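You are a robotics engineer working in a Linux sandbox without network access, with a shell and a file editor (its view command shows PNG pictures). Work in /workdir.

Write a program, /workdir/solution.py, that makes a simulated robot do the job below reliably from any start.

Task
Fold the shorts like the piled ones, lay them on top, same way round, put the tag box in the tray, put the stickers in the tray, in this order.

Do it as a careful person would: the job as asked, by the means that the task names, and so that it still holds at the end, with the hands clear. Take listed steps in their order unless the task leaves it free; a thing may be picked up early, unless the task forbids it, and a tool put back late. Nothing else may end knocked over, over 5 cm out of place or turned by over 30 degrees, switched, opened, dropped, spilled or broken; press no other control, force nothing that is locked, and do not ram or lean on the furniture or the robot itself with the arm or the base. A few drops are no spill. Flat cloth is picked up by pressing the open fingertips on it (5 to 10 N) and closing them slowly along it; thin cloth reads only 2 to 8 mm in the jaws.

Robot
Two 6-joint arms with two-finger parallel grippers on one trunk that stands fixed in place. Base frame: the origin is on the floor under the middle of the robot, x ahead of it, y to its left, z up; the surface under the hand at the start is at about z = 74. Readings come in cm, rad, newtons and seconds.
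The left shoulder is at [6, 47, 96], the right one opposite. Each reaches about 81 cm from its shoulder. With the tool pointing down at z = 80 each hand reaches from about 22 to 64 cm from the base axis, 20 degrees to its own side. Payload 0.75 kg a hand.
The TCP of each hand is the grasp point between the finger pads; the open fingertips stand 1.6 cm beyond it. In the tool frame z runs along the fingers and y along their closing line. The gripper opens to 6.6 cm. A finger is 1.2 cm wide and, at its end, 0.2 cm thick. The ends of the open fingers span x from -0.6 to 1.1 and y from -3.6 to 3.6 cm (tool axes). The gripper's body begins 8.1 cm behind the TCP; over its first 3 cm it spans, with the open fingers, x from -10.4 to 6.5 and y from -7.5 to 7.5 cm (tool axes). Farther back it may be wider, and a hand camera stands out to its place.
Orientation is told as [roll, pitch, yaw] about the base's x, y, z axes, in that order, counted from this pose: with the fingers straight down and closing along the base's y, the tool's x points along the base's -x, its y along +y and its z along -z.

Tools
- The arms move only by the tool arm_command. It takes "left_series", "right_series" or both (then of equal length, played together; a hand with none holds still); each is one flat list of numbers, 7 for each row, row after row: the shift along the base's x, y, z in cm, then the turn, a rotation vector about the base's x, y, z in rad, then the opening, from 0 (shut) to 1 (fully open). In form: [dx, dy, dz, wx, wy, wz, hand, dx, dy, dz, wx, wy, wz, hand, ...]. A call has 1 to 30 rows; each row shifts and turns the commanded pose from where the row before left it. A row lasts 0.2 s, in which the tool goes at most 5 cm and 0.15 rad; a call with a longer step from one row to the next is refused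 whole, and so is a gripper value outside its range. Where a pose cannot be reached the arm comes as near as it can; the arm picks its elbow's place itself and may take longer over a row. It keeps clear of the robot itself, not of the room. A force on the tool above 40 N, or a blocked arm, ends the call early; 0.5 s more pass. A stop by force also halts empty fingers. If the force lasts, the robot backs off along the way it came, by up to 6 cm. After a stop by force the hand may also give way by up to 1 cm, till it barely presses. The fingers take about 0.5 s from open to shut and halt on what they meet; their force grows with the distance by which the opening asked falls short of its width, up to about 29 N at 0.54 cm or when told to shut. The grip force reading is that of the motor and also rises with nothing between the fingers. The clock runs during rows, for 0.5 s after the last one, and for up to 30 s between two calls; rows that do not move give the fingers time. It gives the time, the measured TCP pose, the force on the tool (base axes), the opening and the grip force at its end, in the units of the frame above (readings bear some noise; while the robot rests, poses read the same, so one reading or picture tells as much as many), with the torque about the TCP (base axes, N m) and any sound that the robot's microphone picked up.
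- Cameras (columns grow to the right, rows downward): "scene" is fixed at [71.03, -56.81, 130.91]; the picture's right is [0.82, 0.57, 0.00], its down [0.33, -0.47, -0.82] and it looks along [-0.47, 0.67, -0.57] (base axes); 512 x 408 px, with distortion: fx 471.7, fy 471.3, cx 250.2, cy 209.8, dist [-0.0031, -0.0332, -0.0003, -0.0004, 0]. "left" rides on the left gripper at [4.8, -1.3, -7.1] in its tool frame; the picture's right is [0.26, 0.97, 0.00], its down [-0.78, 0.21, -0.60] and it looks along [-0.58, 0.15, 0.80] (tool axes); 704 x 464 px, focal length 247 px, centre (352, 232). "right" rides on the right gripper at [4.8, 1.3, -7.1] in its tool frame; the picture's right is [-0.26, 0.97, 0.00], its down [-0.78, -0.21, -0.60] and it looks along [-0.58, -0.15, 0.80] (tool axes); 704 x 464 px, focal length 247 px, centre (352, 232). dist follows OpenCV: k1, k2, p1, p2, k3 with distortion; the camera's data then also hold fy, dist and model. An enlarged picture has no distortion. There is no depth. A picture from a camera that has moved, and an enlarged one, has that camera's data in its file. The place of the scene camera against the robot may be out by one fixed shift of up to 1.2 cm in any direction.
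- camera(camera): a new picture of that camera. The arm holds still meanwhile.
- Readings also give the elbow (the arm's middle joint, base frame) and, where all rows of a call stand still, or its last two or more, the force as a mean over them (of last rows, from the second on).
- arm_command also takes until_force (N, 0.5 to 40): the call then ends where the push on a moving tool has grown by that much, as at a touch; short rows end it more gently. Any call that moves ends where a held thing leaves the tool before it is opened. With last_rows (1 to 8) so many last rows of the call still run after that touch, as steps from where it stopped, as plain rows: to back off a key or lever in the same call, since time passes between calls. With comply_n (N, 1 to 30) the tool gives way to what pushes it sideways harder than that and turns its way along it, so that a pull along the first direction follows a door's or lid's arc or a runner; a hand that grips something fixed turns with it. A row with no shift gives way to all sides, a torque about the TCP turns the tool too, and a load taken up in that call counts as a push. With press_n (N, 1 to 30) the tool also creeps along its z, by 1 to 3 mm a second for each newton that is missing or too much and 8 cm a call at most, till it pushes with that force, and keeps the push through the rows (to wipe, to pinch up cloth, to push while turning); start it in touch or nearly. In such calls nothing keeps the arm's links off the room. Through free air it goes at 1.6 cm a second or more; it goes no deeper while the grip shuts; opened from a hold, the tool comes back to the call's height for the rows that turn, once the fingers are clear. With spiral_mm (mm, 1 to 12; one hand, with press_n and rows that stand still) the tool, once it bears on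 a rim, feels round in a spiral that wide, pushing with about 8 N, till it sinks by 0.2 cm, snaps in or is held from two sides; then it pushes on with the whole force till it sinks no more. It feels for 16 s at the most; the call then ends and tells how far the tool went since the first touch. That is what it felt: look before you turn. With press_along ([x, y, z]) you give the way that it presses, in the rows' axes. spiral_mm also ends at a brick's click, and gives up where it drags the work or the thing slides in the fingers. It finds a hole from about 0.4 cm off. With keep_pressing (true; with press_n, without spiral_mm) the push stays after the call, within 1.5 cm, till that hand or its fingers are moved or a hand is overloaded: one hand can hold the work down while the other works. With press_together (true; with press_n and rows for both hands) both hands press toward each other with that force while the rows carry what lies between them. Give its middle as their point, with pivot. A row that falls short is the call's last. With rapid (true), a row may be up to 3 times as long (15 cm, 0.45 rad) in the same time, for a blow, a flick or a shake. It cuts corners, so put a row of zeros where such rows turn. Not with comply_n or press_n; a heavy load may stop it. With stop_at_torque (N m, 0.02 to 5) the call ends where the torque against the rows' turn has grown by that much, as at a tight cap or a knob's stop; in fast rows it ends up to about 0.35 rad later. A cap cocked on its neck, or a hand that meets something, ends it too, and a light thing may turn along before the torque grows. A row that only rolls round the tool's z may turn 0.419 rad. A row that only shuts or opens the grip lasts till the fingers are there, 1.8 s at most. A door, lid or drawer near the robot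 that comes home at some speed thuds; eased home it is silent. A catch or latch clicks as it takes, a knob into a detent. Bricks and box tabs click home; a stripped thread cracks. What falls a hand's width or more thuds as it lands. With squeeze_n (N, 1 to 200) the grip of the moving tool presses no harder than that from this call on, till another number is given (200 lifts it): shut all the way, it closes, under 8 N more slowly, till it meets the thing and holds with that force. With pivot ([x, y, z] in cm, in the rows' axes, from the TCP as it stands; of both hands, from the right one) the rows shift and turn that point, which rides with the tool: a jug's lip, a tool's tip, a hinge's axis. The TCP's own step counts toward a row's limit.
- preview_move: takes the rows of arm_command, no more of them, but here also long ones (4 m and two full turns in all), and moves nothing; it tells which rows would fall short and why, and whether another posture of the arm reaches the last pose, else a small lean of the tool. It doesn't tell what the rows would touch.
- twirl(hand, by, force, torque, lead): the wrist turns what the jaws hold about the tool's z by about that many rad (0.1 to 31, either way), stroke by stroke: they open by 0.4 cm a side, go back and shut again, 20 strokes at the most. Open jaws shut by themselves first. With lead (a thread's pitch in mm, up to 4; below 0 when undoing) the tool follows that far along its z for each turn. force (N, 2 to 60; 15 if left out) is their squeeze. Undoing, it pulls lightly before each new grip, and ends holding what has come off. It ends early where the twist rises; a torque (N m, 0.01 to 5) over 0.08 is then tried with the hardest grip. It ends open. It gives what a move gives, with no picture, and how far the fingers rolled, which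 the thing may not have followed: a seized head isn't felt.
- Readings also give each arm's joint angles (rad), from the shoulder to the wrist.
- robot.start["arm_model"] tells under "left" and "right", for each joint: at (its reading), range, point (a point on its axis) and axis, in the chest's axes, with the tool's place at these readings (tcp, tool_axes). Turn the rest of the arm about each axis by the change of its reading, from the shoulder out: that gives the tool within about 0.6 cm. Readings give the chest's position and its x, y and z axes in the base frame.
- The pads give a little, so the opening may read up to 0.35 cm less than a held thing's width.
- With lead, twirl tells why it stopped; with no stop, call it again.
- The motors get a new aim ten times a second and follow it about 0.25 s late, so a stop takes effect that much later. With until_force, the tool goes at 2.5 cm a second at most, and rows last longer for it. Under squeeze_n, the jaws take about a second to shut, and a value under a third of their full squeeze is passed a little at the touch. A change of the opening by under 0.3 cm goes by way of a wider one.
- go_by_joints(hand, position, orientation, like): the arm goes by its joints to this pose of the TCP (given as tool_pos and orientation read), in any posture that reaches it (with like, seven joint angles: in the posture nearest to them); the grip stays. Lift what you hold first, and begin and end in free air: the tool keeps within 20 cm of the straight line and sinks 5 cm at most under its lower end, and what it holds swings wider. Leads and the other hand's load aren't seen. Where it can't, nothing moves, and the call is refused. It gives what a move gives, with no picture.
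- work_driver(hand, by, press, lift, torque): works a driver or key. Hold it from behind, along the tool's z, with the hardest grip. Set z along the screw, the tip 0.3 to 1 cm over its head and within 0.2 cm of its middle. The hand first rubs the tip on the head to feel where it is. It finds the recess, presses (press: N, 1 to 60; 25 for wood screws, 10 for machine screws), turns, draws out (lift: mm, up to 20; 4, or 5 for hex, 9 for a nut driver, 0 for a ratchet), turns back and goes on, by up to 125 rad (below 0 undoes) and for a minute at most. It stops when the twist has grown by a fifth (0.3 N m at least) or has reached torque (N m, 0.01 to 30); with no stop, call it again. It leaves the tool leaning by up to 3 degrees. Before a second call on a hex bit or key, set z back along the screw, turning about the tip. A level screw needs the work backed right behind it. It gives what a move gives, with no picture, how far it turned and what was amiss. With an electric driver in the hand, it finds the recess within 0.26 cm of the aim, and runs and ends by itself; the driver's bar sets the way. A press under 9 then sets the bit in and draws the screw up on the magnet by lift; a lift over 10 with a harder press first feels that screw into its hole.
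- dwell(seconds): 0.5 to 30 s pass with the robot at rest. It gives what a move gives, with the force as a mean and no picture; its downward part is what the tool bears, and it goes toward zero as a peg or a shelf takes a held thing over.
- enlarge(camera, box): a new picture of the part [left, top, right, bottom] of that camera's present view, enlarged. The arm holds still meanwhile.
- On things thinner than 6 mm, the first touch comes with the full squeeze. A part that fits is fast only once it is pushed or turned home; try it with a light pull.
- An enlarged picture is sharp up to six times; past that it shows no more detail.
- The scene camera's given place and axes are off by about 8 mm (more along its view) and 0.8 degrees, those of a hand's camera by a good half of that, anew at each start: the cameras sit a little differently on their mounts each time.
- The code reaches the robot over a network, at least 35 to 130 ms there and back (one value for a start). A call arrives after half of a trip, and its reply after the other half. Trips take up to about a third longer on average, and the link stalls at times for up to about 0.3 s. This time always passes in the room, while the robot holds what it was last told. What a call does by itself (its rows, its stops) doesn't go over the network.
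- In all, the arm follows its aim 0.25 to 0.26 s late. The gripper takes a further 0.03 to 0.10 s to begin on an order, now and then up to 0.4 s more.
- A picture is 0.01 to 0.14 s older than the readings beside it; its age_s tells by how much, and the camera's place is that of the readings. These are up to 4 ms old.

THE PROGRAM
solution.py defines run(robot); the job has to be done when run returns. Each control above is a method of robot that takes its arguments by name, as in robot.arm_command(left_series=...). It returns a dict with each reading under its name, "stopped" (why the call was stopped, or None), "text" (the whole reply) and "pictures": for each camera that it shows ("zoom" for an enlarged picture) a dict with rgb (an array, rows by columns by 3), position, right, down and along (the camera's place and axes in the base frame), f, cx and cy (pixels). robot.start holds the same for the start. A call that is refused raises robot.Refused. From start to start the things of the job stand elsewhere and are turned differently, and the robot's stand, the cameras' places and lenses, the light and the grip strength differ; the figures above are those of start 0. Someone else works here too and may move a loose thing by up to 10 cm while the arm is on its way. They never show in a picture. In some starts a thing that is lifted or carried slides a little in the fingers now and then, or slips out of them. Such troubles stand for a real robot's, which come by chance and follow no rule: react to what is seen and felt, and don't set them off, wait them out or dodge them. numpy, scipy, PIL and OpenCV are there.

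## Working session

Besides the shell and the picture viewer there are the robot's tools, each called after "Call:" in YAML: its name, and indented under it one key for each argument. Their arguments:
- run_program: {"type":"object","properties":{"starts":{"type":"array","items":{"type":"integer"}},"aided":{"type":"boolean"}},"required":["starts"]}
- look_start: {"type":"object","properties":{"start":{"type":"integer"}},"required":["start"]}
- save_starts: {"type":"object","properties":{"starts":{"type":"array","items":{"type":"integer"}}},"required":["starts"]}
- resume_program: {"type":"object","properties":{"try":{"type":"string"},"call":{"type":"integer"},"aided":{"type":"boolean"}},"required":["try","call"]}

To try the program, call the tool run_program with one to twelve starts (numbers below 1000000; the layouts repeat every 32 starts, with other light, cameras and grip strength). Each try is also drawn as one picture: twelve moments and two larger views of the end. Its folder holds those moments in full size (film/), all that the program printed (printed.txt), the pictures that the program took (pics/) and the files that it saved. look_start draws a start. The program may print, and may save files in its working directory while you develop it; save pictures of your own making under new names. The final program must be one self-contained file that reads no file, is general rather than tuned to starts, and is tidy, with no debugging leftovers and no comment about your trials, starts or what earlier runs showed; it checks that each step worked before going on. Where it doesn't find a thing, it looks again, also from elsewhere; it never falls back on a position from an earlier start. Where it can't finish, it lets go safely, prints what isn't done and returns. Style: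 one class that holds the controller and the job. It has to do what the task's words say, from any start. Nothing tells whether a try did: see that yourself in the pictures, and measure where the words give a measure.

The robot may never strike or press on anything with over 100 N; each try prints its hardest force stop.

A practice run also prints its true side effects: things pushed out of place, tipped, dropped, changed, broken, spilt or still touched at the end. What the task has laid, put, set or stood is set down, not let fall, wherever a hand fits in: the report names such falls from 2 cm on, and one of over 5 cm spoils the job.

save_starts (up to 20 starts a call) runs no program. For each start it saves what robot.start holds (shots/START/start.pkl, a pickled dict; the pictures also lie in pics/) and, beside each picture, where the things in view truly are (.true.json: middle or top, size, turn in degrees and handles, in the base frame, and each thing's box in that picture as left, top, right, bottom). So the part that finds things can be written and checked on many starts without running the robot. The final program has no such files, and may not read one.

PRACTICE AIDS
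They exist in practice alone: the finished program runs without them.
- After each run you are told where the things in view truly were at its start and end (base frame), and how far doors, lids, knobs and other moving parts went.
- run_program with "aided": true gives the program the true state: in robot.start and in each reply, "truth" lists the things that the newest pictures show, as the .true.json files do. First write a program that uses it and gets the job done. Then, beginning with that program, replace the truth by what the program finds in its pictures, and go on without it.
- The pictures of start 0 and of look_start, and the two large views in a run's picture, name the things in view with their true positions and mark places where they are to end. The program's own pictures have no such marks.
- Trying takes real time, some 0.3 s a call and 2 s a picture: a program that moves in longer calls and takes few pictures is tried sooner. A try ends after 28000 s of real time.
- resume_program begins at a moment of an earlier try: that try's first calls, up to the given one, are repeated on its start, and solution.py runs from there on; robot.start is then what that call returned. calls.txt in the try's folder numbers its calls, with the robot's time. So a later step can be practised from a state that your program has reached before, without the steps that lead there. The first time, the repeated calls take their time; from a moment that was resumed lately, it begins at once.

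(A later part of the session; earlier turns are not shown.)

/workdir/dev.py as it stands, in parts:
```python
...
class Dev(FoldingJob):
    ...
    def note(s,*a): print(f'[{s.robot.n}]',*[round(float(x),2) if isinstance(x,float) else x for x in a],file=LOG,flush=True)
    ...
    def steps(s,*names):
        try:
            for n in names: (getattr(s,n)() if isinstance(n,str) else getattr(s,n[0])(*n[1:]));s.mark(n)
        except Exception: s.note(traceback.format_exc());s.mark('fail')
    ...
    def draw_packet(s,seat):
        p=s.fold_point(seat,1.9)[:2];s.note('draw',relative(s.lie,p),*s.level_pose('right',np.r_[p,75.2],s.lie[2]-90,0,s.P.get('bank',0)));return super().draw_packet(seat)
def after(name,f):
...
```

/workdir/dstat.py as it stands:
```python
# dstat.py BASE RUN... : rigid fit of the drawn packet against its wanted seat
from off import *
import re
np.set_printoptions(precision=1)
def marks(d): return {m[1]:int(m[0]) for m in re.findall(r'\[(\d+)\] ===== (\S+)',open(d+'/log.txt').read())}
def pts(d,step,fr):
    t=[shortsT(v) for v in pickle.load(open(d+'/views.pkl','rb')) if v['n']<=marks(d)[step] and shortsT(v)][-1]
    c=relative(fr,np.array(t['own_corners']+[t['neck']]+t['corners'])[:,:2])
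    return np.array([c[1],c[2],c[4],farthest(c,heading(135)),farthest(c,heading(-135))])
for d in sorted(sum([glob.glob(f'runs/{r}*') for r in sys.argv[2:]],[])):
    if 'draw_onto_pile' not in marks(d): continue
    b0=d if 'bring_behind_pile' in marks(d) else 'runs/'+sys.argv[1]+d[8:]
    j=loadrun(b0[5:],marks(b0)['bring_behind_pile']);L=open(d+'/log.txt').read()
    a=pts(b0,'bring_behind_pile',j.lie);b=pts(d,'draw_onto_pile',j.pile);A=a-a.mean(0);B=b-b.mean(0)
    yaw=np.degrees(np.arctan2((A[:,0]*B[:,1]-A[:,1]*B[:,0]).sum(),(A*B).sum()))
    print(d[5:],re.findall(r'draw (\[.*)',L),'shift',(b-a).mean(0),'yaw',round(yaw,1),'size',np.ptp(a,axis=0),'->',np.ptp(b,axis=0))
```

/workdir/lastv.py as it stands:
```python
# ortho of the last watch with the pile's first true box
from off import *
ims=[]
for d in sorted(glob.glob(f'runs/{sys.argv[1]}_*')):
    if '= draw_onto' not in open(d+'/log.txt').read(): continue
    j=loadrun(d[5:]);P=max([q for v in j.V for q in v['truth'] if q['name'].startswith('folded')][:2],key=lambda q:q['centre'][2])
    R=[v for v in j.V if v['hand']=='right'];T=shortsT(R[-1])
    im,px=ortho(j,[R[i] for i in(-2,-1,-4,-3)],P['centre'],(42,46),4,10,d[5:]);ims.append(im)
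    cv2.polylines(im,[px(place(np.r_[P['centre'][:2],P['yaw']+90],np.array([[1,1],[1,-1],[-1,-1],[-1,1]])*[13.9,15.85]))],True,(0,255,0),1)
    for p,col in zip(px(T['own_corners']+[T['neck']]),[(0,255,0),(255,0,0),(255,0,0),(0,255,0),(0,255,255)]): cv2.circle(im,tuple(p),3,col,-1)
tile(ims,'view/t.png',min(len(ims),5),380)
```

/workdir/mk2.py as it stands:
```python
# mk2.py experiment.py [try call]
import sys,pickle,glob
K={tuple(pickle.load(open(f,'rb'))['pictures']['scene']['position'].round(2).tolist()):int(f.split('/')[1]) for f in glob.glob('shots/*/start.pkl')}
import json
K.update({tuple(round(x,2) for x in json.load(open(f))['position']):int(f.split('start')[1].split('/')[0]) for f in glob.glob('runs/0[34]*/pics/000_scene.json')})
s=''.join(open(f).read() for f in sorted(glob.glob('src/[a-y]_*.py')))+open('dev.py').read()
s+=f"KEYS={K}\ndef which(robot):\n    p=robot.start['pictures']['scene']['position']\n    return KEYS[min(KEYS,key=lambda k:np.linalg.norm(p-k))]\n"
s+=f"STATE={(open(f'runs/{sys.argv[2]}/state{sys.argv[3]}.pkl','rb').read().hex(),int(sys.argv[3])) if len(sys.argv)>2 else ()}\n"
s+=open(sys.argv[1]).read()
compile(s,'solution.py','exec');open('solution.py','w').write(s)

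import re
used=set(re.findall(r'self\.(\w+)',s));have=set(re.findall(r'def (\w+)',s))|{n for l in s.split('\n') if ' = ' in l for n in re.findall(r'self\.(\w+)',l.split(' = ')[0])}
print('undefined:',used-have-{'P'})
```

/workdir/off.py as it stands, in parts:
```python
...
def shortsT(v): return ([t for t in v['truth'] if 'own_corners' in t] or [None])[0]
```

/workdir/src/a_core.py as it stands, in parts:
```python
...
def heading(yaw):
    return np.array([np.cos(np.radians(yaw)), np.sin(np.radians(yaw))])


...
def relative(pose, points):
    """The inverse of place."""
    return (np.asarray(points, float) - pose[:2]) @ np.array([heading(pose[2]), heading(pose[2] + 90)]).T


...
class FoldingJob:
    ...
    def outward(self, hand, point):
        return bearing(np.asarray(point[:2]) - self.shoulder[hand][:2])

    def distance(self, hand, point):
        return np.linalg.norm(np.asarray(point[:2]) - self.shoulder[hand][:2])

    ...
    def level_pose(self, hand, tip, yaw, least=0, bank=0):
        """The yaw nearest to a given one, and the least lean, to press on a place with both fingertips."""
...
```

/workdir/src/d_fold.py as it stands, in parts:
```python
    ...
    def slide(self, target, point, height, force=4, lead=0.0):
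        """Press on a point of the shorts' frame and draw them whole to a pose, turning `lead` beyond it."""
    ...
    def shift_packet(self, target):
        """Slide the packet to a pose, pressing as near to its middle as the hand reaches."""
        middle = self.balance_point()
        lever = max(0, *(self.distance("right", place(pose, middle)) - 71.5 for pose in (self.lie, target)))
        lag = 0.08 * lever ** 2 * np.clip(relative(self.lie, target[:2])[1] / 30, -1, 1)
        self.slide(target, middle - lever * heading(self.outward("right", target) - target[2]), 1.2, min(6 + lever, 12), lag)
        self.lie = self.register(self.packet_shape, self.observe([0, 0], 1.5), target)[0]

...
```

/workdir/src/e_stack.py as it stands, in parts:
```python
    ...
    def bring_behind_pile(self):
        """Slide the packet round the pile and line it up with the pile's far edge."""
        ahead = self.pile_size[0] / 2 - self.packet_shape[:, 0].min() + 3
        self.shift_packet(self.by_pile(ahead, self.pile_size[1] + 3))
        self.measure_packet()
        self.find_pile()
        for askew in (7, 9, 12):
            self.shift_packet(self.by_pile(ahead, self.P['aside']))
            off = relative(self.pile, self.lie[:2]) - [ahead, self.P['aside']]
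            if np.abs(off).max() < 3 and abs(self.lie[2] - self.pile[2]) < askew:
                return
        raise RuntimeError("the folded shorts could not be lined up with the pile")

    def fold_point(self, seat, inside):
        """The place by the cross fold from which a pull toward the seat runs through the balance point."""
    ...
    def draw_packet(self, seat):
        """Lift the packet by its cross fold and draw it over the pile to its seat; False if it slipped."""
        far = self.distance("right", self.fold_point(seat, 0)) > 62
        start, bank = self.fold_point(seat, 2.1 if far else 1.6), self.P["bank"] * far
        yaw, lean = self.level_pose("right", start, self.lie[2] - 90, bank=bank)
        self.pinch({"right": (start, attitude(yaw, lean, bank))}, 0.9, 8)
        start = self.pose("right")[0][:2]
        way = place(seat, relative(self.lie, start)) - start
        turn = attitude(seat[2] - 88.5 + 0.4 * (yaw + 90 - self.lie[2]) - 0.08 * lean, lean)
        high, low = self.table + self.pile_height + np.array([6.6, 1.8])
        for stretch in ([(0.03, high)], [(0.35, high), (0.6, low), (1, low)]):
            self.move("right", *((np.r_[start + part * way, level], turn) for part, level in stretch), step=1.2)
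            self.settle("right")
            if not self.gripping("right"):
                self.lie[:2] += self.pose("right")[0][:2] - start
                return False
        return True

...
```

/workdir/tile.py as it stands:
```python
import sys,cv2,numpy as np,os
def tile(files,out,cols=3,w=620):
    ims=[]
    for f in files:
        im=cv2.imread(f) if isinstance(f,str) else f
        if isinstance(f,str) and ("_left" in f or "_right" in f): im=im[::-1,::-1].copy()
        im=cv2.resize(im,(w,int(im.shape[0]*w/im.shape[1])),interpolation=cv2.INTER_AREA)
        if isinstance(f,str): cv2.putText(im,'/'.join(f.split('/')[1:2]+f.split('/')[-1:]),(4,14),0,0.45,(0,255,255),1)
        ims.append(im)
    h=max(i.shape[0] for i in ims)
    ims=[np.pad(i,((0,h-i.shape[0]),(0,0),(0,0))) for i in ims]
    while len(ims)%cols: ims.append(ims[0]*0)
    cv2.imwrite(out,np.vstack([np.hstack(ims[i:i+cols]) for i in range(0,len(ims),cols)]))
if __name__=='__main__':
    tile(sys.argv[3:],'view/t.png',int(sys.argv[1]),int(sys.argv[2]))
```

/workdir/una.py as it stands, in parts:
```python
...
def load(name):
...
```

```bash
cd /workdir && cat > hem.py <<'E'
# hem.py RUN... : hem0-hem1 before tuck, after tuck, before draw, at end
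from off import *
import re
np.set_printoptions(precision=1,suppress=True)
def marks(d): return {m[1]:int(m[0]) for m in re.findall(r'\[(\d+)\] ===== (\S+)',open(d+'/log.txt').read())}
for d in sorted(sum([glob.glob(f'runs/{r}*') for r in sys.argv[1:]],[])):
    try: M=marks(d);V=pickle.load(open(d+'/views.pkl','rb'))
    except Exception: continue
    if 'tuck_legs' not in M or 'fold_leg' not in M: continue
    o=[]
    for st in('fold_leg','tuck_legs','bring_behind_pile','draw_onto_pile'):
        if st not in M: continue
        t=[shortsT(v) for v in V if v['n']<=M[st] and shortsT(v)][-1];c=np.array(t['own_corners']);o.append((c[0]-c[1])[:2])
    print(d[5:].ljust(13),*[str(x).ljust(14) for x in o])
E
python3 hem.py 038 039 041 042 043 044 045 046
```

```text
038_start64   [1.8 1.2]      [-5.4  1.2]    [-5.5  1.2]    [-2.   1.5]   
038_start66   [-0.2  0.8]    [-2.3  0.9]    [-2.4  0.7]    [-0.5  0.3]   
038_start67   [0.4 1.3]      [-2.1  0.7]    [-1.9  0.8]    [-0.4  0.8]   
038_start70   [2.  0.1]      [-4.1 -0.2]    [-4.1 -0.5]    [-1.8 -0.2]   
038_start71   [0.8 1.1]      [-1.3  0.8]    [-1.5  0.6]    [-0.5  0.6]   
038_start76   [1.8 0.9]      [-4.4  1.3]    [-4.4  0.4]    [-1.6  0. ]   
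038_start83   [2.8 2.2]      [-6.2  2. ]    [-6.5  1.4]    [-3.6  1.2]   
038_start85   [4.4 1.2]      [-6.   3.9]    [-6.4  3.1]    [-2.5  3. ]   
038_start89   [0.9 1.5]      [-3.4  1.5]    [-3.5  1.1]    [-0.5  2.5]   
038_start94   [2.  0.3]      [-4.6  1.6]    [-4.8  0.3]    [-2.3 -0.9]   
039_start34   [ 0.9 -1.4]    [-5.2 -1.1]    [-5.  -1.5]    [-3.6 -1.4]   
039_start53   [2.2 2.2]      [-5.5  3.8]    [-6.3  2.6]    [0.2 0.7]     
039_start58   [ 1.7 -0.7]    [-3.3  0.6]    [-3.3  0.1]    [-0.9 -0.7]   
039_start65   [0.9 0.5]      [-2.8  0.9]    [-2.9  0.5]    [-0.7  1.4]   
039_start68   [1.3 0.5]      [-7.2  2.9]    [-7.   3.4]    [-2.3  0.3]   
039_start69   [0.6 1.2]      [-3.   0.8]    [-3.   0.6]    [-1.2  0.2]   
039_start75   [0.7 0.5]      [-1.7  1.2]    [-1.7  1.1]    [0.  0.9]     
039_start79   [ 1.1 -0.1]    [-3.5  0.1]    [-3.3 -0.5]    [-1.  -1.1]   
039_start81   [1.4 0.6]      [-3.2  2.2]    [-3.6  1.6]    [-1.7  1.3]   
039_start86   [1.  0.6]      [-2.3  0.2]    [-2.2  0.1]    [-1.3  0.1]   
039_start89   [2.1 1.5]      [-4.   1.7]    [-4.2  1.4]    [-2.2  1.2]   
039_start91   [1.7 2. ]      [-3.2  1.8]    [-3.3  1.6]    [-1.2  0.8]   
043_start115  [1.  0.6]      [-2.1  0.3]    [-2.1  0.1]    [-0.7  0.8]   
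043_start122  [1.4 0.7]      [-3.9  1.1]    [-4.   0.7]    [-1.8  0.3]   
043_start124  [2.6 2.8]      [-6.2  1.7]    [-6.1  1.6]    [-2.4  2. ]   
043_start33   [1.9 1.2]      [-11.1   0.5]  [-11.   1.]    [-2.   1.1]   
043_start40   [ 0.8 -0.9]    [-1.6 -1. ]    [-1.6 -1.2]    [-0.1 -1.8]   
043_start42   [0.7 0.4]      [-3.7  2.4]    [-4.3  1.5]    [-1.4 -0.4]   
043_start46   [1.5 1.1]      [-4.1  0.9]    [-4.4 -0.1]    [-1.5  0.2]   
043_start47   [2.5 1. ]      [-4.9  1.9]    [-5.   1.6]    [-2.   0.1]   
043_start48   [ 1.6 -1.1]    [-3.8  0.1]    [-3.8  0.4]    [-0.8 -1.7]   
043_start56   [2.6 1.4]      [-6.6  2.5]    [-6.9  2.1]    [-3.  0.]     
043_start62   [1.9 0.7]      [-5.   3.5]    [-5.6  2.4]    [-1.7 -0.2]   
043_start98   [ 0.7 -0.8]    [-1.7 -0.8]    [-1.8 -1. ]    [-0.6 -1.5]   
044_start122  [1.4 0.5]      [-3.5  3.7]    [-4.3  3.3]    [-2.4  1.8]   
044_start36   [2.  2.3]      [-2.4  2.1]    [-2.3  2.3]    [-0.3  1.7]   
044_start37   [1.3 0. ]      [-6.6  5.5]    [-7.2  5.5]    [-2.5  1.1]   
044_start41   [0.8 0.6]      [-2.3  0.1]    [-2.3  0.3]    [-1.1 -0.1]   
044_start44   [2.  1.4]      [-3.1  2. ]    [-3.4  1.3]    [-1.3  1.5]   
044_start47   [2. 0.]        [-4.   1.8]    [-4.3  1.5]    [-0.7  0.7]   
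044_start57   [2. 2.]        [-1.8  3.2]    [-2.1  3.2]    [-0.2  3.8]   
044_start59   [1.6 0.6]      [-3.   1.4]    [-3.2  1. ]    [-1.1  1. ]   
044_start61   [2.1 2.2]      [-2.7  3.6]    [-3.1  3.3]    [-0.3  1.9]   
045_start122  [2.3 0.3]      [-4.9  0.7]    [-4.9  0.3]    [-2.7  0.3]   
045_start33   [1.5 2.7]      [-5.6  2.9]   
045_start35   [0.4 1.5]      [-3.1  1.3]    [-3.   1.6]    [-1.1  0.6]   
045_start38   [ 0.8 -0.2]    [-2.9  0.3]    [-2.8  0.2]    [-1.6 -0.5]   
045_start39   [0.8 1.2]      [-2.  1.]      [-2.   0.9]    [-0.6  0.8]   
045_start43   [1.5 1.6]      [-2.   0.6]    [-1.8  0.7]    [-0.3  0.4]   
045_start45   [1.7 0.2]      [-3.5  0. ]    [-3.6  0.2]    [-2.  0.]     
045_start49   [2.1 1.7]      [-3.2  2.9]    [-3.7  2.5]    [-2.4  2.3]   
045_start50   [1.6 0.6]      [-2.6  0.1]    [-2.6 -0.1]    [-1.   0.1]   
045_start54   [0.7 0.9]      [-2.6  1.2]    [-2.7  1.2]    [-1.3 -0.1]   
045_start57   [1.9 2.8]      [-5.1  4. ]    [-5.4  3.7]    [-2.2  3.4]   
045_start63   [0.8 3. ]      [-3.   2.5]    [-3.   2.6]    [-1.3  2.6]   
046_start1    [1. 0.]        [-2.4  0.6]    [-2.4  0.4]    [-0.5  2.6]   
046_start122  [ 1.7 -0.3]    [-2.7  0.7]    [-2.6  0.8]    [-1.  -0.2]   
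046_start17   [2.3 0.2]      [-4.6  2.5]    [-4.9  2. ]    [-1.   2.1]   
046_start25   [2.2 1.4]      [-4.8  1.8]    [-4.8  1.8]    [-2.1  1.9]   
046_start26   [ 1.9 -1.1]    [-2.9 -1.2]    [-2.5 -1.4]    [-0.3 -1.1]   
046_start33   [1.1 0.4]      [-3.2  1.5]    [-3.7  2.4]    [-1.8  1.8]   
046_start49   [2.3 1.3]      [-6.3  1.8]    [-6.5  1.9]    [-1.8  0.4]   
046_start57   [2.3 2.9]      [-8.7  6.3]    [-9.1  5.6]    [3.1 9.1]     
046_start58   [1.4 0.3]      [-3.5  0.8]    [-3.5  0.7]    [-0.6 -1.3]   
046_start65   [1.9 1.5]      [-3.8  2.7]    [-4.   2.4]    [-2.4  2.3]   
046_start81   [1.9 0.6]      [-3.8  2. ]    [-4.   1.5]    [-2.4  1.4]   
046_start89   [1.3 1.7]      [-3.4  0.7]    [-3.4  1. ]    [-0.2  5. ]   
```

```bash
cd /workdir && cat yfit.py; python3 yfit.py 2>&1 | tail -30; cat rep.py; python3 rep.py 046
```

```text
exec(open('dstat.py').read().split('for d in sorted')[0])
A_=lambda s:np.array(s.split(),float)
E={'035':lambda q,l:0.1*l,'037':lambda q,l:0.2*q+0.1*l,'038':lambda q,l:0.2*q+0.1*l-1.6,'039':lambda q,l:0.2*q+0.1*l-1.6,'043':lambda q,l:0.3*(q-j.lie[2]+j.pile[2])-1}
rows=[]
for d in sorted(sum([glob.glob(f'runs/{r}*') for r in E],[])):
    if 'draw_onto_pile' not in marks(d) or d.endswith('035_start19'): continue
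    j=loadrun(d[5:],marks(d)['bring_behind_pile']);L=open(d+'/log.txt').read()
    a=pts(d,'bring_behind_pile',j.lie);b=pts(d,'draw_onto_pile',j.pile);A=a-a.mean(0);B=b-b.mean(0)
    yaw=np.degrees(np.arctan2((A[:,0]*B[:,1]-A[:,1]*B[:,0]).sum(),(A*B).sum()))
    y,l=map(float,re.search(r'draw \[.*\] (\S+) (\S+)',L).groups());L=L[L.index('draw ['):]
    R=[(A_(m[0]),A_(m[1])) for m in re.findall(r'r tip \[(.*?)\] goal \[(.*?)\].* w \S+ 8',L)];df=R[-1][0]-R[0][1]
    rows.append([E[d[5:8]](y-j.pile[2]+90,l),y-j.lie[2]+90,l,j.lie[2]-j.pile[2],relative(j.pile,j.lie[:2])[1],df[1],d[5:8]=='035',1,yaw,(b-a)[0,1],int(d[14:])])
X=np.array(rows,float);np.set_printoptions(precision=2)
for cols in([0,1,2,7],[0,1,2,3,4,5,7],[0,1,2,6,7],[0,1,2,3,7]):
    c=np.linalg.lstsq(X[:,cols],X[:,8],rcond=None)[0];r=X[:,8]-X[:,cols]@c;print(cols,c,np.sqrt(np.diag(np.linalg.inv(X[:,cols].T@X[:,cols])))*r.std(),r.std().round(2))

[0, 1, 2, 7] [ 0.4  -0.17  0.04 -0.92] [0.16 0.04 0.02 0.42] 1.92
[0, 1, 2, 3, 4, 5, 7] [ 0.47 -0.18  0.04  0.02 -0.92  0.99 -0.88] [0.17 0.05 0.03 0.35 0.88 1.37 0.86] 1.88
[0, 1, 2, 6, 7] [ 0.31 -0.14  0.05 -1.67 -0.73] [0.16 0.04 0.02 0.7  0.41] 1.83
[0, 1, 2, 3, 7] [ 0.43 -0.18  0.05 -0.24 -0.62] [0.17 0.04 0.03 0.28 0.54] 1.91
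# rep.py RUN : truth measures per stage
from off import *
import re
np.set_printoptions(precision=1)
f=lambda a:re.sub(r' +',' ',str(np.array(a))).replace('[ ','[')
for d in sorted(glob.glob(f'runs/{sys.argv[1]}_*')):
    j=loadrun(d[5:]);L=open(d+'/log.txt').read();M={m[1]:int(m[0]) for m in re.findall(r'\[(\d+)\] ===== (\S+)',L)}
    T=lambda n:[shortsT(v) for v in j.V if v['n']<=M[n] and shortsT(v)][-1]
    o=[d[9:],str(j.P).replace("'",'').replace(' ','')]
    if 'fold_leg' in M:
        t=T('fold_leg');C=np.array(t['own_corners']);fr=np.r_[0,0,bearing(C[2]-C[1])-13.9];c=relative(fr,C[:,:2])
        o+=['A',f([*(c[0]-c[1]),C[0,2]-74]),'B',f([*(c[3]-c[2]),C[3,2]-74]),'top',f(t['top_z']-74)[:3]]
    if 'tuck_legs' in M:
        p=re.findall(r'packet \[.*\] (\[.*\])',L);o+=['pk',p[0]]
    if 'draw_onto_pile' in M:
        t=T('draw_onto_pile');P=max([q for v in j.V for q in v['truth'] if q['name'].startswith('folded')],key=lambda q:q['centre'][2]);fr=np.r_[P['centre'][:2],P['yaw']+90]
        c=relative(fr,np.array(t['own_corners']+[t['neck']]+t['corners'])[:,:2])
        o+=['\n    hem',f(c[0]),f(c[1]),'waist',f(c[2]),f(c[3]),'neck',f(c[4]),'fold',f(farthest(c,heading(135))),f(farthest(c,heading(-135))),'OUT far/left/near/right',f(np.r_[c.max(0),-c.min(0)]-np.array([13.9,15.85]*2)),'h',round(t['top_z']-77.2,1),t['lies_open']]
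    print(*o)
    for l in L.split('\n'):
        if 'STOP' in l or 'Error' in l or 'Refused' in l: print('    !',l[:150])
start1 {bank:0,aside:9} A [1. -0. 2.] B [-0.7 1.1 2.1] top 2.5 pk [27.4 31.2] 
    hem [9.3 -7.8] [9.8 -10.4] waist [13.5 -5.2] [11.2 -5.4] neck [13.8 13.4] fold [-10.6 15.2] [-9.1 -10.2] OUT far/left/near/right [0.1 -0.6 -3.3 -4.8] h 4.2 0.26
start122 {bank:10,aside:0} A [1.7 -0.4 1.9] B [-1.1 -1. 1.9] top 2.4 pk [28.1 31.1] 
    hem [5.4 -14.6] [6.4 -14.4] waist [14.1 -2.2] [12.3 -3.6] neck [12.7 15.1] fold [-13.4 14.9] [-14.1 -11.8] OUT far/left/near/right [0.2 0. 0.2 -1.2] h 3.2 0.31
    ! [148] STOP stopped in row 3 (left hand): the held thing left the tool; the commanded pose is now the measured one stopped in row 3 (left hand): the he
    ! [149] STOP stopped in row 3 (left hand): the held thing left the tool; the commanded pose is now the measured one stopped in row 3 (left hand): the he
start17 {bank:0,aside:9} A [2.3 0. 2.1] B [-1.3 0.1 2. ] top 2.5 pk [27.2 30.9] 
    hem [5.6 -14.8] [6.5 -17. ] waist [13.3 -6.7] [10.3 -7.9] neck [15.1 10.7] fold [-9.4 15.5] [-14.7 -9.7] OUT far/left/near/right [1.4 -0.3 0.8 1.1] h 2.9 0.3
start25 {bank:0,aside:9} A [2.2 1.3 1.4] B [-0.6 1.9 2.2] top 2.4 pk [27.  29.6] 
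    hem [5. -13.7] [7. -15.6] waist [12. -5.6] [11.1 -3.8] neck [12.8 14.2] fold [-12.7 15. ] [-14.2 -11.4] OUT far/left/near/right [-1.1 -0.8 0.3 -0.2] h 3.7 0.31
start26 {bank:0,aside:9} A [1.8 -1.2 2.4] B [-1.1 -1.3 2. ] top 2.5 pk [28.  30.2] 
    hem [6.6 -13.7] [6.8 -12.6] waist [13.6 -2.5] [11.8 -4.7] neck [13. 14.1] fold [-13.2 14.9] [-14.4 -11.5] OUT far/left/near/right [-0.3 -0.7 0.5 -2.2] h 3.6 0.3
start33 {bank:10,aside:0} A [1.1 0.3 2. ] B [-0.5 1.4 2.2] top 2.5 pk [27.5 30.9] 
    hem [6.6 -13.3] [8.4 -15.1] waist [15.2 -4.4] [13.2 -3.8] neck [14.5 14.8] fold [-12. 14.1] [-11.5 -11.5] OUT far/left/near/right [1.3 -1. -1.9 -0.8] h 2.9 0.31
    ! [256] STOP stopped in row 3 (right hand): the held thing left the tool; the commanded pose is now the measured one stopped in row 3 (right hand): the 
start49 {bank:10,aside:0} A [2.4 1.1 2.8] B [-1.2 0.1 1.5] top 2.7 pk [27.4 28.7] 
    hem [3.5 -16. ] [5.2 -16.5] waist [13.6 -5.5] [10. -6.5] neck [13.6 12.3] fold [-11.9 14.9] [-16. -10.2] OUT far/left/near/right [0.1 -0.9 2.1 0.6] h 2.6 0.3
start57 {bank:10,aside:0} A [2.5 2.7 2.3] B [-0.8 2. 2.4] top 2.7 pk [27.  31.7] 
    hem [9.4 -7.5] [6.1 -16.5] waist [12.5 -6.6] [11.1 -5. ] neck [12.9 12.8] fold [-11.7 14.7] [-9.3 -9.3] OUT far/left/near/right [-1. -1.1 -2.2 0.7] h 5.6 0.26
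    ! [224] STOP stopped in row 2 (right hand): the held thing left the tool; the commanded pose is now the measured one stopped in row 2 (right hand): the 
start58 {bank:10,aside:9} A [1.4 0.2 2.7] B [-1.3 -2.8 1.6] top 2.7 pk [27.7 31.3] 
    hem [5.3 -15.1] [5.9 -13.8] waist [12.1 -3.2] [9.6 -6.5] neck [12.5 11.9] fold [-12.7 15.7] [-15.6 -11.9] OUT far/left/near/right [-1. -0.2 1.7 -0.7] h 2.6 0.31
start65 {bank:10,aside:9} A [1.9 1.5 1.8] B [-0.5 1.1 2.3] top 2.5 pk [27.2 30.5] 
    hem [6.7 -6.2] [9.1 -8.5] waist [13. -6.6] [11.7 -5.9] neck [15. 12.5] fold [-11.8 15. ] [-10.9 -9.3] OUT far/left/near/right [1.1 -0.8 -2.1 -6.6] h 4.5 0.26
start81 {bank:10,aside:9} A [1.9 0.4 1.5] B [-1.2 -0.3 1.8] top 2.5 pk [27.7 29.7] 
    hem [3.2 -13.5] [5.5 -15. ] waist [13.9 -3.3] [11.9 -4. ] neck [13.3 15.3] fold [-12.4 15.2] [-14.3 -11.2] OUT far/left/near/right [0. -0.5 0.4 -0.8] h 4.0 0.31
start89 {bank:10,aside:9} A [1.4 1.7 3.3] B [-1.3 0.2 1.6] top 3.2 pk [28.  30.3] 
    hem [5.5 -10.5] [5.6 -15.5] waist [14. -4.7] [10.6 -5.4] neck [13.7 13.7] fold [-12.3 15.5] [-13.5 -10.6] OUT far/left/near/right [0.1 -0.3 -0.4 -0.3] h 3.9 0.3
```

```bash
cd /workdir && python3 - <<'E'
import re
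s=open('src/e_stack.py').read()
s=s.replace("self.P['aside']","0")
s=s.replace('''        far = self.distance("right", self.fold_point(seat, 0)) > 62
        start, bank = self.fold_point(seat, 2.1 if far else 1.6), self.P["bank"] * far
''','''        inside, bank = (2.1, 10) if self.distance("right", self.fold_point(seat, 0)) > 62 else (1.6, 0)
        start = self.fold_point(seat, inside)
''')
open('src/e_stack.py','w').write(s)
s=open('src/d_fold.py').read()
s=s.replace('''        self.slide(target, middle - lever * heading(self.outward("right", target) - target[2]), 1.2, min(6 + lever, 12), lag)
''','''        point = middle - lever * heading(self.outward("right", target) - target[2])
        self.slide(target, point, 1.2, min(6 + lever, 12), lag)
''')
open('src/d_fold.py','w').write(s)
E
cat > x3.py <<'E'
def run(robot):
    j=Dev(robot)
    j.P=dict()
    j.steps('survey','fold_waist','fold_leg','tuck_legs','square_packet','bring_behind_pile','draw_onto_pile','show')
E
python3 - <<'E'
s=open('/workdir/dev.py').read()
s=s.replace("p=s.fold_point(seat,1.9)[:2];s.note('draw',relative(s.lie,p),*s.level_pose('right',np.r_[p,75.2],s.lie[2]-90,0,s.P.get('bank',0)))","far=s.distance('right',s.fold_point(seat,0))>62;p=s.fold_point(seat,2.1 if far else 1.6)[:2];s.note('draw',relative(s.lie,p),*s.level_pose('right',np.r_[p,75.2],s.lie[2]-90,0,10*far))")
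open('/workdir/dev.py','w').write(s)
E
grep -n "self.P" src/*.py; cat src/*.py | awk 'length>120'; cp -r src src_v47; python3 mk2.py x3.py
python3 - <<'E'
import json,glob
r=[]
for k in range(32):
    for f in glob.glob(f'/workdir/shots/{k}/pics/*scene.true.json'):
        T=json.load(open(f));T=T if isinstance(T,list) else T.get('things',T)
        p=[t for t in T if t['name'].startswith('folded')]
        if p: r.append((round(p[0]['centre'][1],1),round(p[0]['centre'][0],1),k))
print(sorted(r))
E
```

```text
undefined: set()
[]
```

```bash
cd /workdir && ls shots | head -40 | tr '\n' ' '; ls shots/1 shots/1/pics; python3 - <<'E'
import json,glob
f=sorted(glob.glob('/workdir/shots/1/**/*.true.json',recursive=True));print(f);print(open(f[-1]).read()[:900])
E
```

```text
0 1 10 11 12 13 14 15 16 17 18 19 2 20 21 22 23 24 25 26 27 28 29 3 30 31 4 5 6 7 8 9 shots/1:
pics
start.pkl

shots/1/pics:
000_left.json
000_left.png
000_left.true.json
000_right.json
000_right.png
000_right.true.json
000_scene.json
000_scene.png
000_scene.true.json
['/workdir/shots/1/pics/000_left.true.json', '/workdir/shots/1/pics/000_right.true.json', '/workdir/shots/1/pics/000_scene.true.json']
{"time_s": 0.0, "things": [{"name": "red shorts", "centre": [53.8, -28.0, 74.3], "corners": [[77.9, -8.5, 75.1], [30.0, 3.7, 74.6], [30.0, -59.7, 74.6], [78.0, -47.8, 74.7]], "top_z": 75.8, "own_corners": [[30.0, 3.7, 74.6], [30.0, -59.7, 74.6], [78.0, -47.8, 74.7], [77.9, -8.5, 75.1]], "lies_open": 1.0, "neck": [78.0, -28.0, 74.2], "box": [-15, 205, 402, 422]}, {"name": "tag box", "centre": [31.6, 14.6, 75.4], "size": [7.0, 4.5, 2.8], "yaw": 27.0, "tilt": 0, "foot_top_z": [74.0, 76.8], "box": [277, 171, 312, 199]}, {"name": "order tray", "top": [53.0, 16.0, 74.4], "size": [15.4, 12.4], "yaw": -90.0}, {"name":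 "stickers", "centre": [40.9, 11.5, 75.3], "size": [5.4, 5.4, 2.6], "yaw": 91.0, "tilt": 0, "foot_top_z": [74.0, 76.6], "box": [302, 200, 328, 226]}, {"name": "tray", "centre": [53.0, 16.0, 76.0], "size": [16.0, 13.0, 4.0], "yaw": -90.0, "tilt": 0, "foot_top_z": [74.0, 78.0], "box":
```

```bash
cd /workdir && python3 - <<'E'
import json,glob
r={}
for k in range(32):
    for f in glob.glob(f'/workdir/shots/{k}/pics/*.true.json'):
        T=json.load(open(f))['things']
        p=[t for t in T if t['name'].startswith('folded')]
        if p: r[k]=(p[0]['centre'][1],p[0]['centre'][0],p[0]['yaw'],k)
for x in sorted(r.values()): print(x,end=' ')
print(set(range(32))-set(r))
E
```

```text
{0, 1, 2, 3, 4, 5, 6, 7, 8, 9, 10, 11, 12, 13, 14, 15, 16, 17, 18, 19, 20, 21, 22, 23, 24, 25, 26, 27, 28, 29, 30, 31}
```

```bash
cd /workdir && python3 - <<'E'
import glob,re
r={}
for f in sorted(glob.glob('/workdir/runs/0[34]*/log.txt')):
    m=re.search(r'shorts \[(.*?)\].* pile \[(.*?)\]',open(f).read())
    if m: r[int(f.split('start')[1].split('/')[0])%32]=[float(x) for x in m[2].split()]
print(' '.join(f'{k}:({v[0]:.0f},{v[1]:.0f})' for k,v in sorted(r.items(),key=lambda kv:kv[1][1])))
E
```

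```text
26:(44,-88) 30:(42,-87) 14:(44,-87) 15:(42,-86) 17:(47,-83) 10:(43,-82) 8:(35,-82) 24:(42,-82) 16:(35,-82) 12:(40,-82) 22:(38,-81) 13:(38,-79) 6:(40,-79) 1:(52,-78) 19:(44,-78) 25:(50,-76) 18:(39,-76) 31:(42,-76) 29:(47,-76) 11:(38,-73) 7:(41,-73) 5:(42,-73) 27:(45,-72) 0:(43,-72) 4:(46,-72) 3:(41,-71) 23:(48,-68) 9:(45,-67) 21:(43,-66) 28:(37,-66) 2:(44,-66)
```

Call:
run_program:
  starts: [1,65,97,17,49,113,25,57,121,58,90,14]
  aided: true

```text
start 1: the program ran to its end; ended at 448 s after 283 calls; force stops 0; side effects: none; picture: runs/047_start1/film.png
truly, at the start (base frame, cm): red shorts middle [53.8, -28.0, 74.3], its own corners (two of the hem, then the upper outer ends) [[30.0, 3.7, 74.6], [30.0, -59.7, 74.6], [78.0, -47.8, 74.7], [77.9, -8.5, 75.1]], the middle of its top edge [78.0, -28.0, 74.2], 100% lying open; tag box middle [31.6, 14.6, 75.4], turned 27.0 degrees; order tray top [53.0, 16.0, 74.4], turned -90.0 degrees; stickers middle [40.9, 11.5, 75.3], turned 91.0 degrees; tray middle [53.0, 16.0, 76.0], turned -90.0 degrees
truly, at the end (base frame, cm): red shorts middle [52.8, -75.9, 78.0], its own corners (two of the hem, then the upper outer ends) [[60.0, -90.5, 77.9], [61.0, -92.8, 76.9], [68.4, -80.9, 74.7], [66.0, -81.4, 78.4]], the middle of its top edge [67.4, -62.7, 78.4], 31% lying open; tag box middle [31.6, 14.6, 75.4], turned 27.0 degrees; order tray top [53.0, 16.0, 74.4], turned -90.0 degrees; stickers middle [40.9, 11.5, 75.3], turned 91.0 degrees

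start 65: the program ran to its end; ended at 427 s after 280 calls; force stops 0; side effects: none; picture: runs/047_start65/film.png
truly, at the start (base frame, cm): red shorts middle [53.8, -28.0, 74.3], its own corners (two of the hem, then the upper outer ends) [[30.0, 3.7, 74.6], [30.0, -59.7, 74.6], [78.0, -47.8, 74.7], [77.9, -8.5, 75.1]], the middle of its top edge [78.0, -28.0, 74.2], 100% lying open; tag box middle [31.6, 14.6, 75.4], turned 27.0 degrees; order tray top [53.0, 16.0, 74.4], turned -90.0 degrees; stickers middle [40.9, 11.5, 75.3], turned 91.0 degrees; tray middle [53.0, 16.0, 76.0], turned -90.0 degrees
truly, at the end (base frame, cm): red shorts middle [51.7, -75.8, 77.9], its own corners (two of the hem, then the upper outer ends) [[59.7, -90.3, 76.4], [60.8, -92.2, 76.2], [66.8, -81.5, 74.7], [65.7, -80.9, 78.0]], the middle of its top edge [66.0, -62.6, 76.2], 30% lying open; tag box middle [31.6, 14.6, 75.4], turned 27.0 degrees

start 97: the program ran to its end; ended at 443 s after 285 calls; force stops 0; side effects: none; picture: runs/047_start97/film.png
truly, at the start (base frame, cm): red shorts middle [53.8, -28.0, 74.3], its own corners (two of the hem, then the upper outer ends) [[30.0, 3.7, 74.6], [30.0, -59.7, 74.6], [78.0, -47.8, 74.7], [77.9, -8.5, 75.1]], the middle of its top edge [78.0, -28.0, 74.2], 100% lying open; tag box middle [31.6, 14.6, 75.4], turned 27.0 degrees; order tray top [53.0, 16.0, 74.4], turned -90.0 degrees; stickers middle [40.9, 11.5, 75.3], turned 91.0 degrees; tray middle [53.0, 16.0, 76.0], turned -90.0 degrees
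truly, at the end (base frame, cm): red shorts middle [51.8, -76.3, 78.0], its own corners (two of the hem, then the upper outer ends) [[59.4, -91.6, 77.5], [60.5, -93.4, 77.8], [67.1, -82.4, 77.0], [65.9, -80.8, 79.2]], the middle of its top edge [66.2, -62.8, 77.7], 31% lying open; tag box middle [31.6, 14.6, 75.4], turned 27.0 degrees; order tray top [53.0, 16.0, 74.4], turned -90.0 degrees; stickers middle [40.9, 11.5, 75.3], turned 91.0 degrees

start 17: the program ran to its end; ended at 420 s after 275 calls; force stops 0; side effects: none; picture: runs/047_start17/film.png
truly, at the start (base frame, cm): red shorts middle [48.8, -33.0, 74.3], its own corners (two of the hem, then the upper outer ends) [[25.0, -1.3, 74.6], [25.0, -64.7, 74.6], [73.0, -52.8, 74.7], [72.9, -13.5, 75.1]], the middle of its top edge [73.0, -33.0, 74.2], 100% lying open; tag box middle [32.5, 17.0, 75.4], turned -133.0 degrees; order tray top [48.0, 11.0, 74.4], turned -90.0 degrees; stickers middle [35.4, 4.8, 75.3], turned 6.0 degrees; tray middle [48.0, 11.0, 76.0], turned -90.0 degrees
truly, at the end (base frame, cm): red shorts middle [45.3, -81.8, 78.1], its own corners (two of the hem, then the upper outer ends) [[54.0, -98.0, 77.0], [54.1, -98.0, 78.7], [60.9, -86.4, 77.8], [58.5, -87.6, 78.6]], the middle of its top edge [59.3, -68.5, 79.3], 30% lying open; tag box middle [32.5, 17.0, 75.4], turned -133.0 degrees; order tray top [48.0, 11.0, 74.4], turned -90.0 degrees; stickers middle [35.4, 4.8, 75.3], turned 6.0 degrees

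start 49: the program ran to its end; ended at 428 s after 277 calls; force stops 0; side effects: none; picture: runs/047_start49/film.png
truly, at the start (base frame, cm): red shorts middle [48.8, -33.0, 74.3], its own corners (two of the hem, then the upper outer ends) [[25.0, -1.3, 74.6], [25.0, -64.7, 74.6], [73.0, -52.8, 74.7], [72.9, -13.5, 75.1]], the middle of its top edge [73.0, -33.0, 74.2], 100% lying open; tag box middle [32.5, 17.0, 75.4], turned -133.0 degrees; order tray top [48.0, 11.0, 74.4], turned -90.0 degrees; stickers middle [35.4, 4.8, 75.3], turned 6.0 degrees; tray middle [48.0, 11.0, 76.0], turned -90.0 degrees
truly, at the end (base frame, cm): red shorts middle [45.5, -82.0, 78.1], its own corners (two of the hem, then the upper outer ends) [[53.8, -97.4, 77.2], [54.8, -98.4, 78.0], [61.4, -86.9, 77.6], [59.2, -87.6, 78.7]], the middle of its top edge [59.8, -68.2, 78.9], 31% lying open; tag box middle [32.5, 17.0, 75.4], turned -133.0 degrees; order tray top [48.0, 11.0, 74.4], turned -90.0 degrees; stickers middle [35.4, 4.8, 75.3], turned 6.0 degrees

start 113: the program ran to its end; ended at 450 s after 300 calls; force stops 0; side effects: none; picture: runs/047_start113/film.png
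truly, at the start (base frame, cm): red shorts middle [48.8, -33.0, 74.3], its own corners (two of the hem, then the upper outer ends) [[25.0, -1.3, 74.6], [25.0, -64.7, 74.6], [73.0, -52.8, 74.7], [72.9, -13.5, 75.1]], the middle of its top edge [73.0, -33.0, 74.2], 100% lying open; tag box middle [32.5, 17.0, 75.4], turned -133.0 degrees; order tray top [48.0, 11.0, 74.4], turned -90.0 degrees; stickers middle [35.4, 4.8, 75.3], turned 6.0 degrees; tray middle [48.0, 11.0, 76.0], turned -90.0 degrees
truly, at the end (base frame, cm): red shorts middle [45.4, -81.9, 78.1], its own corners (two of the hem, then the upper outer ends) [[54.5, -98.1, 75.7], [55.5, -98.4, 77.2], [59.4, -87.0, 77.8], [57.4, -87.3, 79.7]], the middle of its top edge [57.9, -67.9, 78.6], 30% lying open; tag box middle [32.5, 17.0, 75.4], turned -133.0 degrees; order tray top [48.0, 11.0, 74.4], turned -90.0 degrees; stickers middle [35.4, 4.8, 75.3], turned 6.0 degrees

start 25: the program ran to its end; ended at 447 s after 288 calls; force stops 1, the hardest at 40 N; side effects: none; picture: runs/047_start25/film.png
truly, at the start (base frame, cm): red shorts middle [53.8, -28.0, 74.3], its own corners (two of the hem, then the upper outer ends) [[30.0, 3.7, 74.6], [30.0, -59.7, 74.6], [78.0, -47.8, 74.7], [77.9, -8.5, 75.1]], the middle of its top edge [78.0, -28.0, 74.2], 100% lying open; tag box middle [38.6, 24.1, 75.4], turned 49.0 degrees; order tray top [53.0, 16.0, 74.4], turned -90.0 degrees; stickers middle [38.6, 11.6, 75.3], turned -79.0 degrees; tray middle [53.0, 16.0, 76.0], turned -90.0 degrees
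truly, at the end (base frame, cm): red shorts middle [49.7, -75.5, 78.6], its own corners (two of the hem, then the upper outer ends) [[57.6, -88.0, 77.6], [57.6, -90.5, 77.6], [63.8, -83.4, 77.3], [62.0, -82.7, 79.1]], the middle of its top edge [64.9, -64.2, 78.4], 25% lying open; tag box middle [38.6, 24.1, 75.4], turned 49.0 degrees; order tray top [53.0, 16.0, 74.4], turned -90.0 degrees; stickers middle [38.6, 11.6, 75.3], turned -79.0 degrees

start 57: the program ran to its end; ended at 426 s after 278 calls; force stops 0; side effects: none; picture: runs/047_start57/film.png
truly, at the start (base frame, cm): red shorts middle [53.8, -28.0, 74.3], its own corners (two of the hem, then the upper outer ends) [[30.0, 3.7, 74.6], [30.0, -59.7, 74.6], [78.0, -47.8, 74.7], [77.9, -8.5, 75.1]], the middle of its top edge [78.0, -28.0, 74.2], 100% lying open; tag box middle [38.6, 24.1, 75.4], turned 49.0 degrees; order tray top [53.0, 16.0, 74.4], turned -90.0 degrees; stickers middle [38.6, 11.6, 75.3], turned -79.0 degrees; tray middle [53.0, 16.0, 76.0], turned -90.0 degrees
truly, at the end (base frame, cm): red shorts middle [51.4, -75.0, 78.1], its own corners (two of the hem, then the upper outer ends) [[58.8, -88.9, 75.8], [62.2, -90.4, 74.1], [67.4, -78.5, 74.4], [62.6, -81.0, 79.8]], the middle of its top edge [64.2, -62.5, 80.4], 31% lying open; tag box middle [38.6, 24.1, 75.4], turned 49.0 degrees; order tray top [53.0, 16.0, 74.4], turned -90.0 degrees; stickers middle [38.6, 11.6, 75.3], turned -79.0 degrees

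start 121: the program ran to its end; ended at 443 s after 300 calls; force stops 0; side effects: none; picture: runs/047_start121/film.png
truly, at the start (base frame, cm): red shorts middle [53.8, -28.0, 74.3], its own corners (two of the hem, then the upper outer ends) [[30.0, 3.7, 74.6], [30.0, -59.7, 74.6], [78.0, -47.8, 74.7], [77.9, -8.5, 75.1]], the middle of its top edge [78.0, -28.0, 74.2], 100% lying open; tag box middle [38.6, 24.1, 75.4], turned 49.0 degrees; order tray top [53.0, 16.0, 74.4], turned -90.0 degrees; stickers middle [38.6, 11.6, 75.3], turned -79.0 degrees; tray middle [53.0, 16.0, 76.0], turned -90.0 degrees
truly, at the end (base frame, cm): red shorts middle [49.6, -74.7, 78.5], its own corners (two of the hem, then the upper outer ends) [[57.7, -84.4, 79.4], [58.9, -89.0, 78.6], [65.5, -79.7, 77.2], [63.4, -80.4, 79.0]], the middle of its top edge [63.6, -61.6, 79.0], 27% lying open; tag box middle [38.6, 24.1, 75.4], turned 49.0 degrees; order tray top [53.0, 16.0, 74.4], turned -90.0 degrees; stickers middle [38.6, 11.6, 75.3], turned -79.0 degrees

start 58: the program ran to its end; ended at 384 s after 243 calls; force stops 0; side effects: none; picture: runs/047_start58/film.png
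truly, at the start (base frame, cm): red shorts middle [48.8, -38.0, 74.3], its own corners (two of the hem, then the upper outer ends) [[25.0, -6.3, 74.6], [25.0, -69.7, 74.6], [73.0, -57.8, 74.7], [72.9, -18.5, 75.1]], the middle of its top edge [73.0, -38.0, 74.2], 100% lying open; tag box middle [34.4, 12.5, 75.4], turned 113.0 degrees; order tray top [48.0, 6.0, 74.4], turned -90.0 degrees; stickers middle [32.5, 2.0, 75.3], turned 33.0 degrees; tray middle [48.0, 6.0, 76.0], turned -90.0 degrees
truly, at the end (base frame, cm): red shorts middle [42.9, -86.2, 78.1], its own corners (two of the hem, then the upper outer ends) [[49.2, -102.7, 76.5], [51.5, -103.2, 77.3], [59.4, -90.5, 77.1], [54.6, -93.7, 78.8]], the middle of its top edge [57.3, -75.1, 80.2], 32% lying open; tag box middle [34.4, 12.5, 75.4], turned 113.0 degrees; order tray top [48.0, 6.0, 74.4], turned -90.0 degrees; stickers middle [32.5, 2.0, 75.3], turned 33.0 degrees

start 90: the program ran to its end; ended at 434 s after 284 calls; force stops 0; side effects: none; picture: runs/047_start90/film.png
truly, at the start (base frame, cm): red shorts middle [48.8, -38.0, 74.3], its own corners (two of the hem, then the upper outer ends) [[25.0, -6.3, 74.6], [25.0, -69.7, 74.6], [73.0, -57.8, 74.7], [72.9, -18.5, 75.1]], the middle of its top edge [73.0, -38.0, 74.2], 100% lying open; tag box middle [34.4, 12.5, 75.4], turned 113.0 degrees; order tray top [48.0, 6.0, 74.4], turned -90.0 degrees; stickers middle [32.5, 2.0, 75.3], turned 33.0 degrees; tray middle [48.0, 6.0, 76.0], turned -90.0 degrees
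truly, at the end (base frame, cm): red shorts middle [41.6, -86.4, 78.1], its own corners (two of the hem, then the upper outer ends) [[47.3, -102.9, 78.6], [49.8, -103.5, 79.5], [56.8, -91.8, 77.7], [54.8, -92.1, 79.9]], the middle of its top edge [56.2, -73.0, 78.7], 30% lying open; tag box middle [34.4, 12.5, 75.4], turned 113.0 degrees; order tray top [48.0, 6.0, 74.4], turned -90.0 degrees; stickers middle [32.5, 2.0, 75.3], turned 33.0 degrees

start 14: the program ran to its end; ended at 415 s after 281 calls; force stops 0; side effects: none; picture: runs/047_start14/film.png
truly, at the start (base frame, cm): red shorts middle [48.8, -38.0, 74.3], its own corners (two of the hem, then the upper outer ends) [[25.0, -6.3, 74.6], [25.0, -69.7, 74.6], [73.0, -57.8, 74.7], [72.9, -18.5, 75.1]], the middle of its top edge [73.0, -38.0, 74.2], 100% lying open; tag box middle [33.0, 21.7, 75.4], turned 142.0 degrees; order tray top [48.0, 6.0, 74.4], turned -90.0 degrees; stickers middle [34.6, -0.9, 75.3], turned 122.0 degrees; tray middle [48.0, 6.0, 76.0], turned -90.0 degrees
truly, at the end (base frame, cm): red shorts middle [40.6, -86.0, 78.1], its own corners (two of the hem, then the upper outer ends) [[49.7, -102.4, 77.0], [51.3, -101.2, 78.4], [56.5, -88.5, 77.7], [54.4, -90.6, 78.5]], the middle of its top edge [53.5, -72.0, 79.4], 31% lying open; tag box middle [33.0, 21.7, 75.4], turned 142.0 degrees; order tray top [48.0, 6.0, 74.4], turned -90.0 degrees; stickers middle [34.6, -0.9, 75.3], turned 122.0 degrees
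```

```bash
cd /workdir; python3 rep.py 047 | grep -v "held thing" | sed 's/.*OUT/   OUT/' | paste - - | cut -c1-200; python3 dstat.py 047 047; python3 lastv.py 047
```

```text
start1 {} A [1.3 1. 3.1] B [-0.8 1.3 2.1] top 3.0 pk [27.4 30.9] 	   OUT far/left/near/right [2.4 0.2 -2.3 -1.8] h 3.1 0.31
start113 {} A [1.7 0.9 2.3] B [-1.2 0.1 2. ] top 2.5 pk [26.3 30.4] 	   OUT far/left/near/right [-2.4 -0.4 0.3 -0.7] h 2.8 0.3
start121 {} A [1.4 2.7 2.3] B [-1.2 -0.2 2.2] top 3.2 pk [27.7 30.4] 	   OUT far/left/near/right [1.1 -0.5 -1.4 -3.7] h 5.7 0.27
start14 {} A [2. 0.5 2.6] B [-1.5 -1.3 1.8] top 2.5 pk [27.7 31.2] 	   OUT far/left/near/right [-0.4 -1.3 1. -0. ] h 3.0 0.31
start17 {} A [2.5 1. 2.6] B [-1.4 -0.5 1.8] top 2.7 pk [27.3 30.3] 	   OUT far/left/near/right [-0.9 -0.6 1.3 -1.1] h 2.8 0.3
start25 {} A [1.2 0.8 2.7] B [-1. 1. 2.] top 2.7 pk [27.4 30.5] 	   OUT far/left/near/right [0.7 -0.9 -3. -2.2] h 5.0 0.25
    ! [260] STOP stopped in row 1 (right hand): the force on the tool passed its limit at 40 N (the readings are from after the stop); the commanded pose is	start49 {} A [1.9 0.9 1.6] B [-1. -0. 1.6] 
   OUT far/left/near/right [-0.4 -1. -0.2 -0.7] h 2.7 0.31	start57 {} A [1.6 1. 2.8] B [-0.9 1.3 2.3] top 2.7 pk [27.2 30.1] 
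   OUT far/left/near/right [3. -1.1 -1.9 -2.2] h 3.5 0.31	start58 {} A [1.6 0.8 1.6] B [-1.1 -0.4 2.4] top 2.5 pk [27.8 31.6] 
   OUT far/left/near/right [1.5 -0.7 0.4 -1.3] h 3.0 0.32	start65 {} A [1.3 0.7 2.8] B [-0.6 1.1 2.2] top 2.9 pk [27.6 30.6] 
   OUT far/left/near/right [0.8 0.3 -1.3 -2.3] h 2.9 0.3	start90 {} A [1.8 0.9 1.6] B [-1.1 0.3 3. ] top 3.2 pk [27.9 30.5] 
   OUT far/left/near/right [-1.1 -0. 0.2 -1. ] h 3.1 0.3	start97 {} A [1.3 0.2 2.1] B [-0.4 1.6 2.1] top 2.5 pk [27.3 30.6] 
   OUT far/left/near/right [1.1 0.3 -2.2 -1.1] h 2.6 0.31	
047_start1 ['[-11.5   1.7] -58.75 39'] shift [1.8 1.4] yaw 0.2 size [27.  32.4] -> [27.8 30.2]
047_start113 ['[-10.9   1.8] -78.34 36'] shift [-0.7 -0.2] yaw -0.9 size [26.  32.2] -> [25.6 30.4]
047_start121 ['[-11.5   2. ] -67.71 33'] shift [0.9 0.2] yaw 2.3 size [29.4 32.3] -> [27.7 27.4]
047_start14 ['[-11.6   1.9] -80.78 22'] shift [-0.8 -0.2] yaw -0.7 size [27.4 30.7] -> [28.2 28.8]
047_start17 ['[-11.3   2. ] -78.21 36'] shift [-1.  -0.3] yaw -1.5 size [27.6 32. ] -> [28.1 29.7]
047_start25 ['[-11.4   1.8] -67.46 33'] shift [0.8 0. ] yaw -5.4 size [27.  32.2] -> [25.6 28.3]
047_start49 ['[-11.6   2.1] -78.51 34'] shift [-0.  -0.3] yaw -1.2 size [28.1 32.3] -> [27.2 29.9]
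047_start57 ['[-11.8   1.8] -73.05 34'] shift [2.2 0.5] yaw 4.0 size [28.2 31.7] -> [28.7 27.9]
047_start58 ['[-11.7   1.9] -80.07 40'] shift [0.3 0.2] yaw 1.5 size [27.3 31.9] -> [29.4 28.8]
047_start65 ['[-11.3   2. ] -59.41 45'] shift [1.  1.3] yaw 1.3 size [28.2 32.1] -> [27.6 29.7]
047_start90 ['[-11.6   1.9] -77.49 35'] shift [-1.  0.] yaw 1.7 size [27.5 32.6] -> [27.3 30.8]
047_start97 ['[-11.3   1.7] -58.25 42'] shift [1.4 0.7] yaw 1.4 size [27.6 31.8] -> [26.9 30.7]
```

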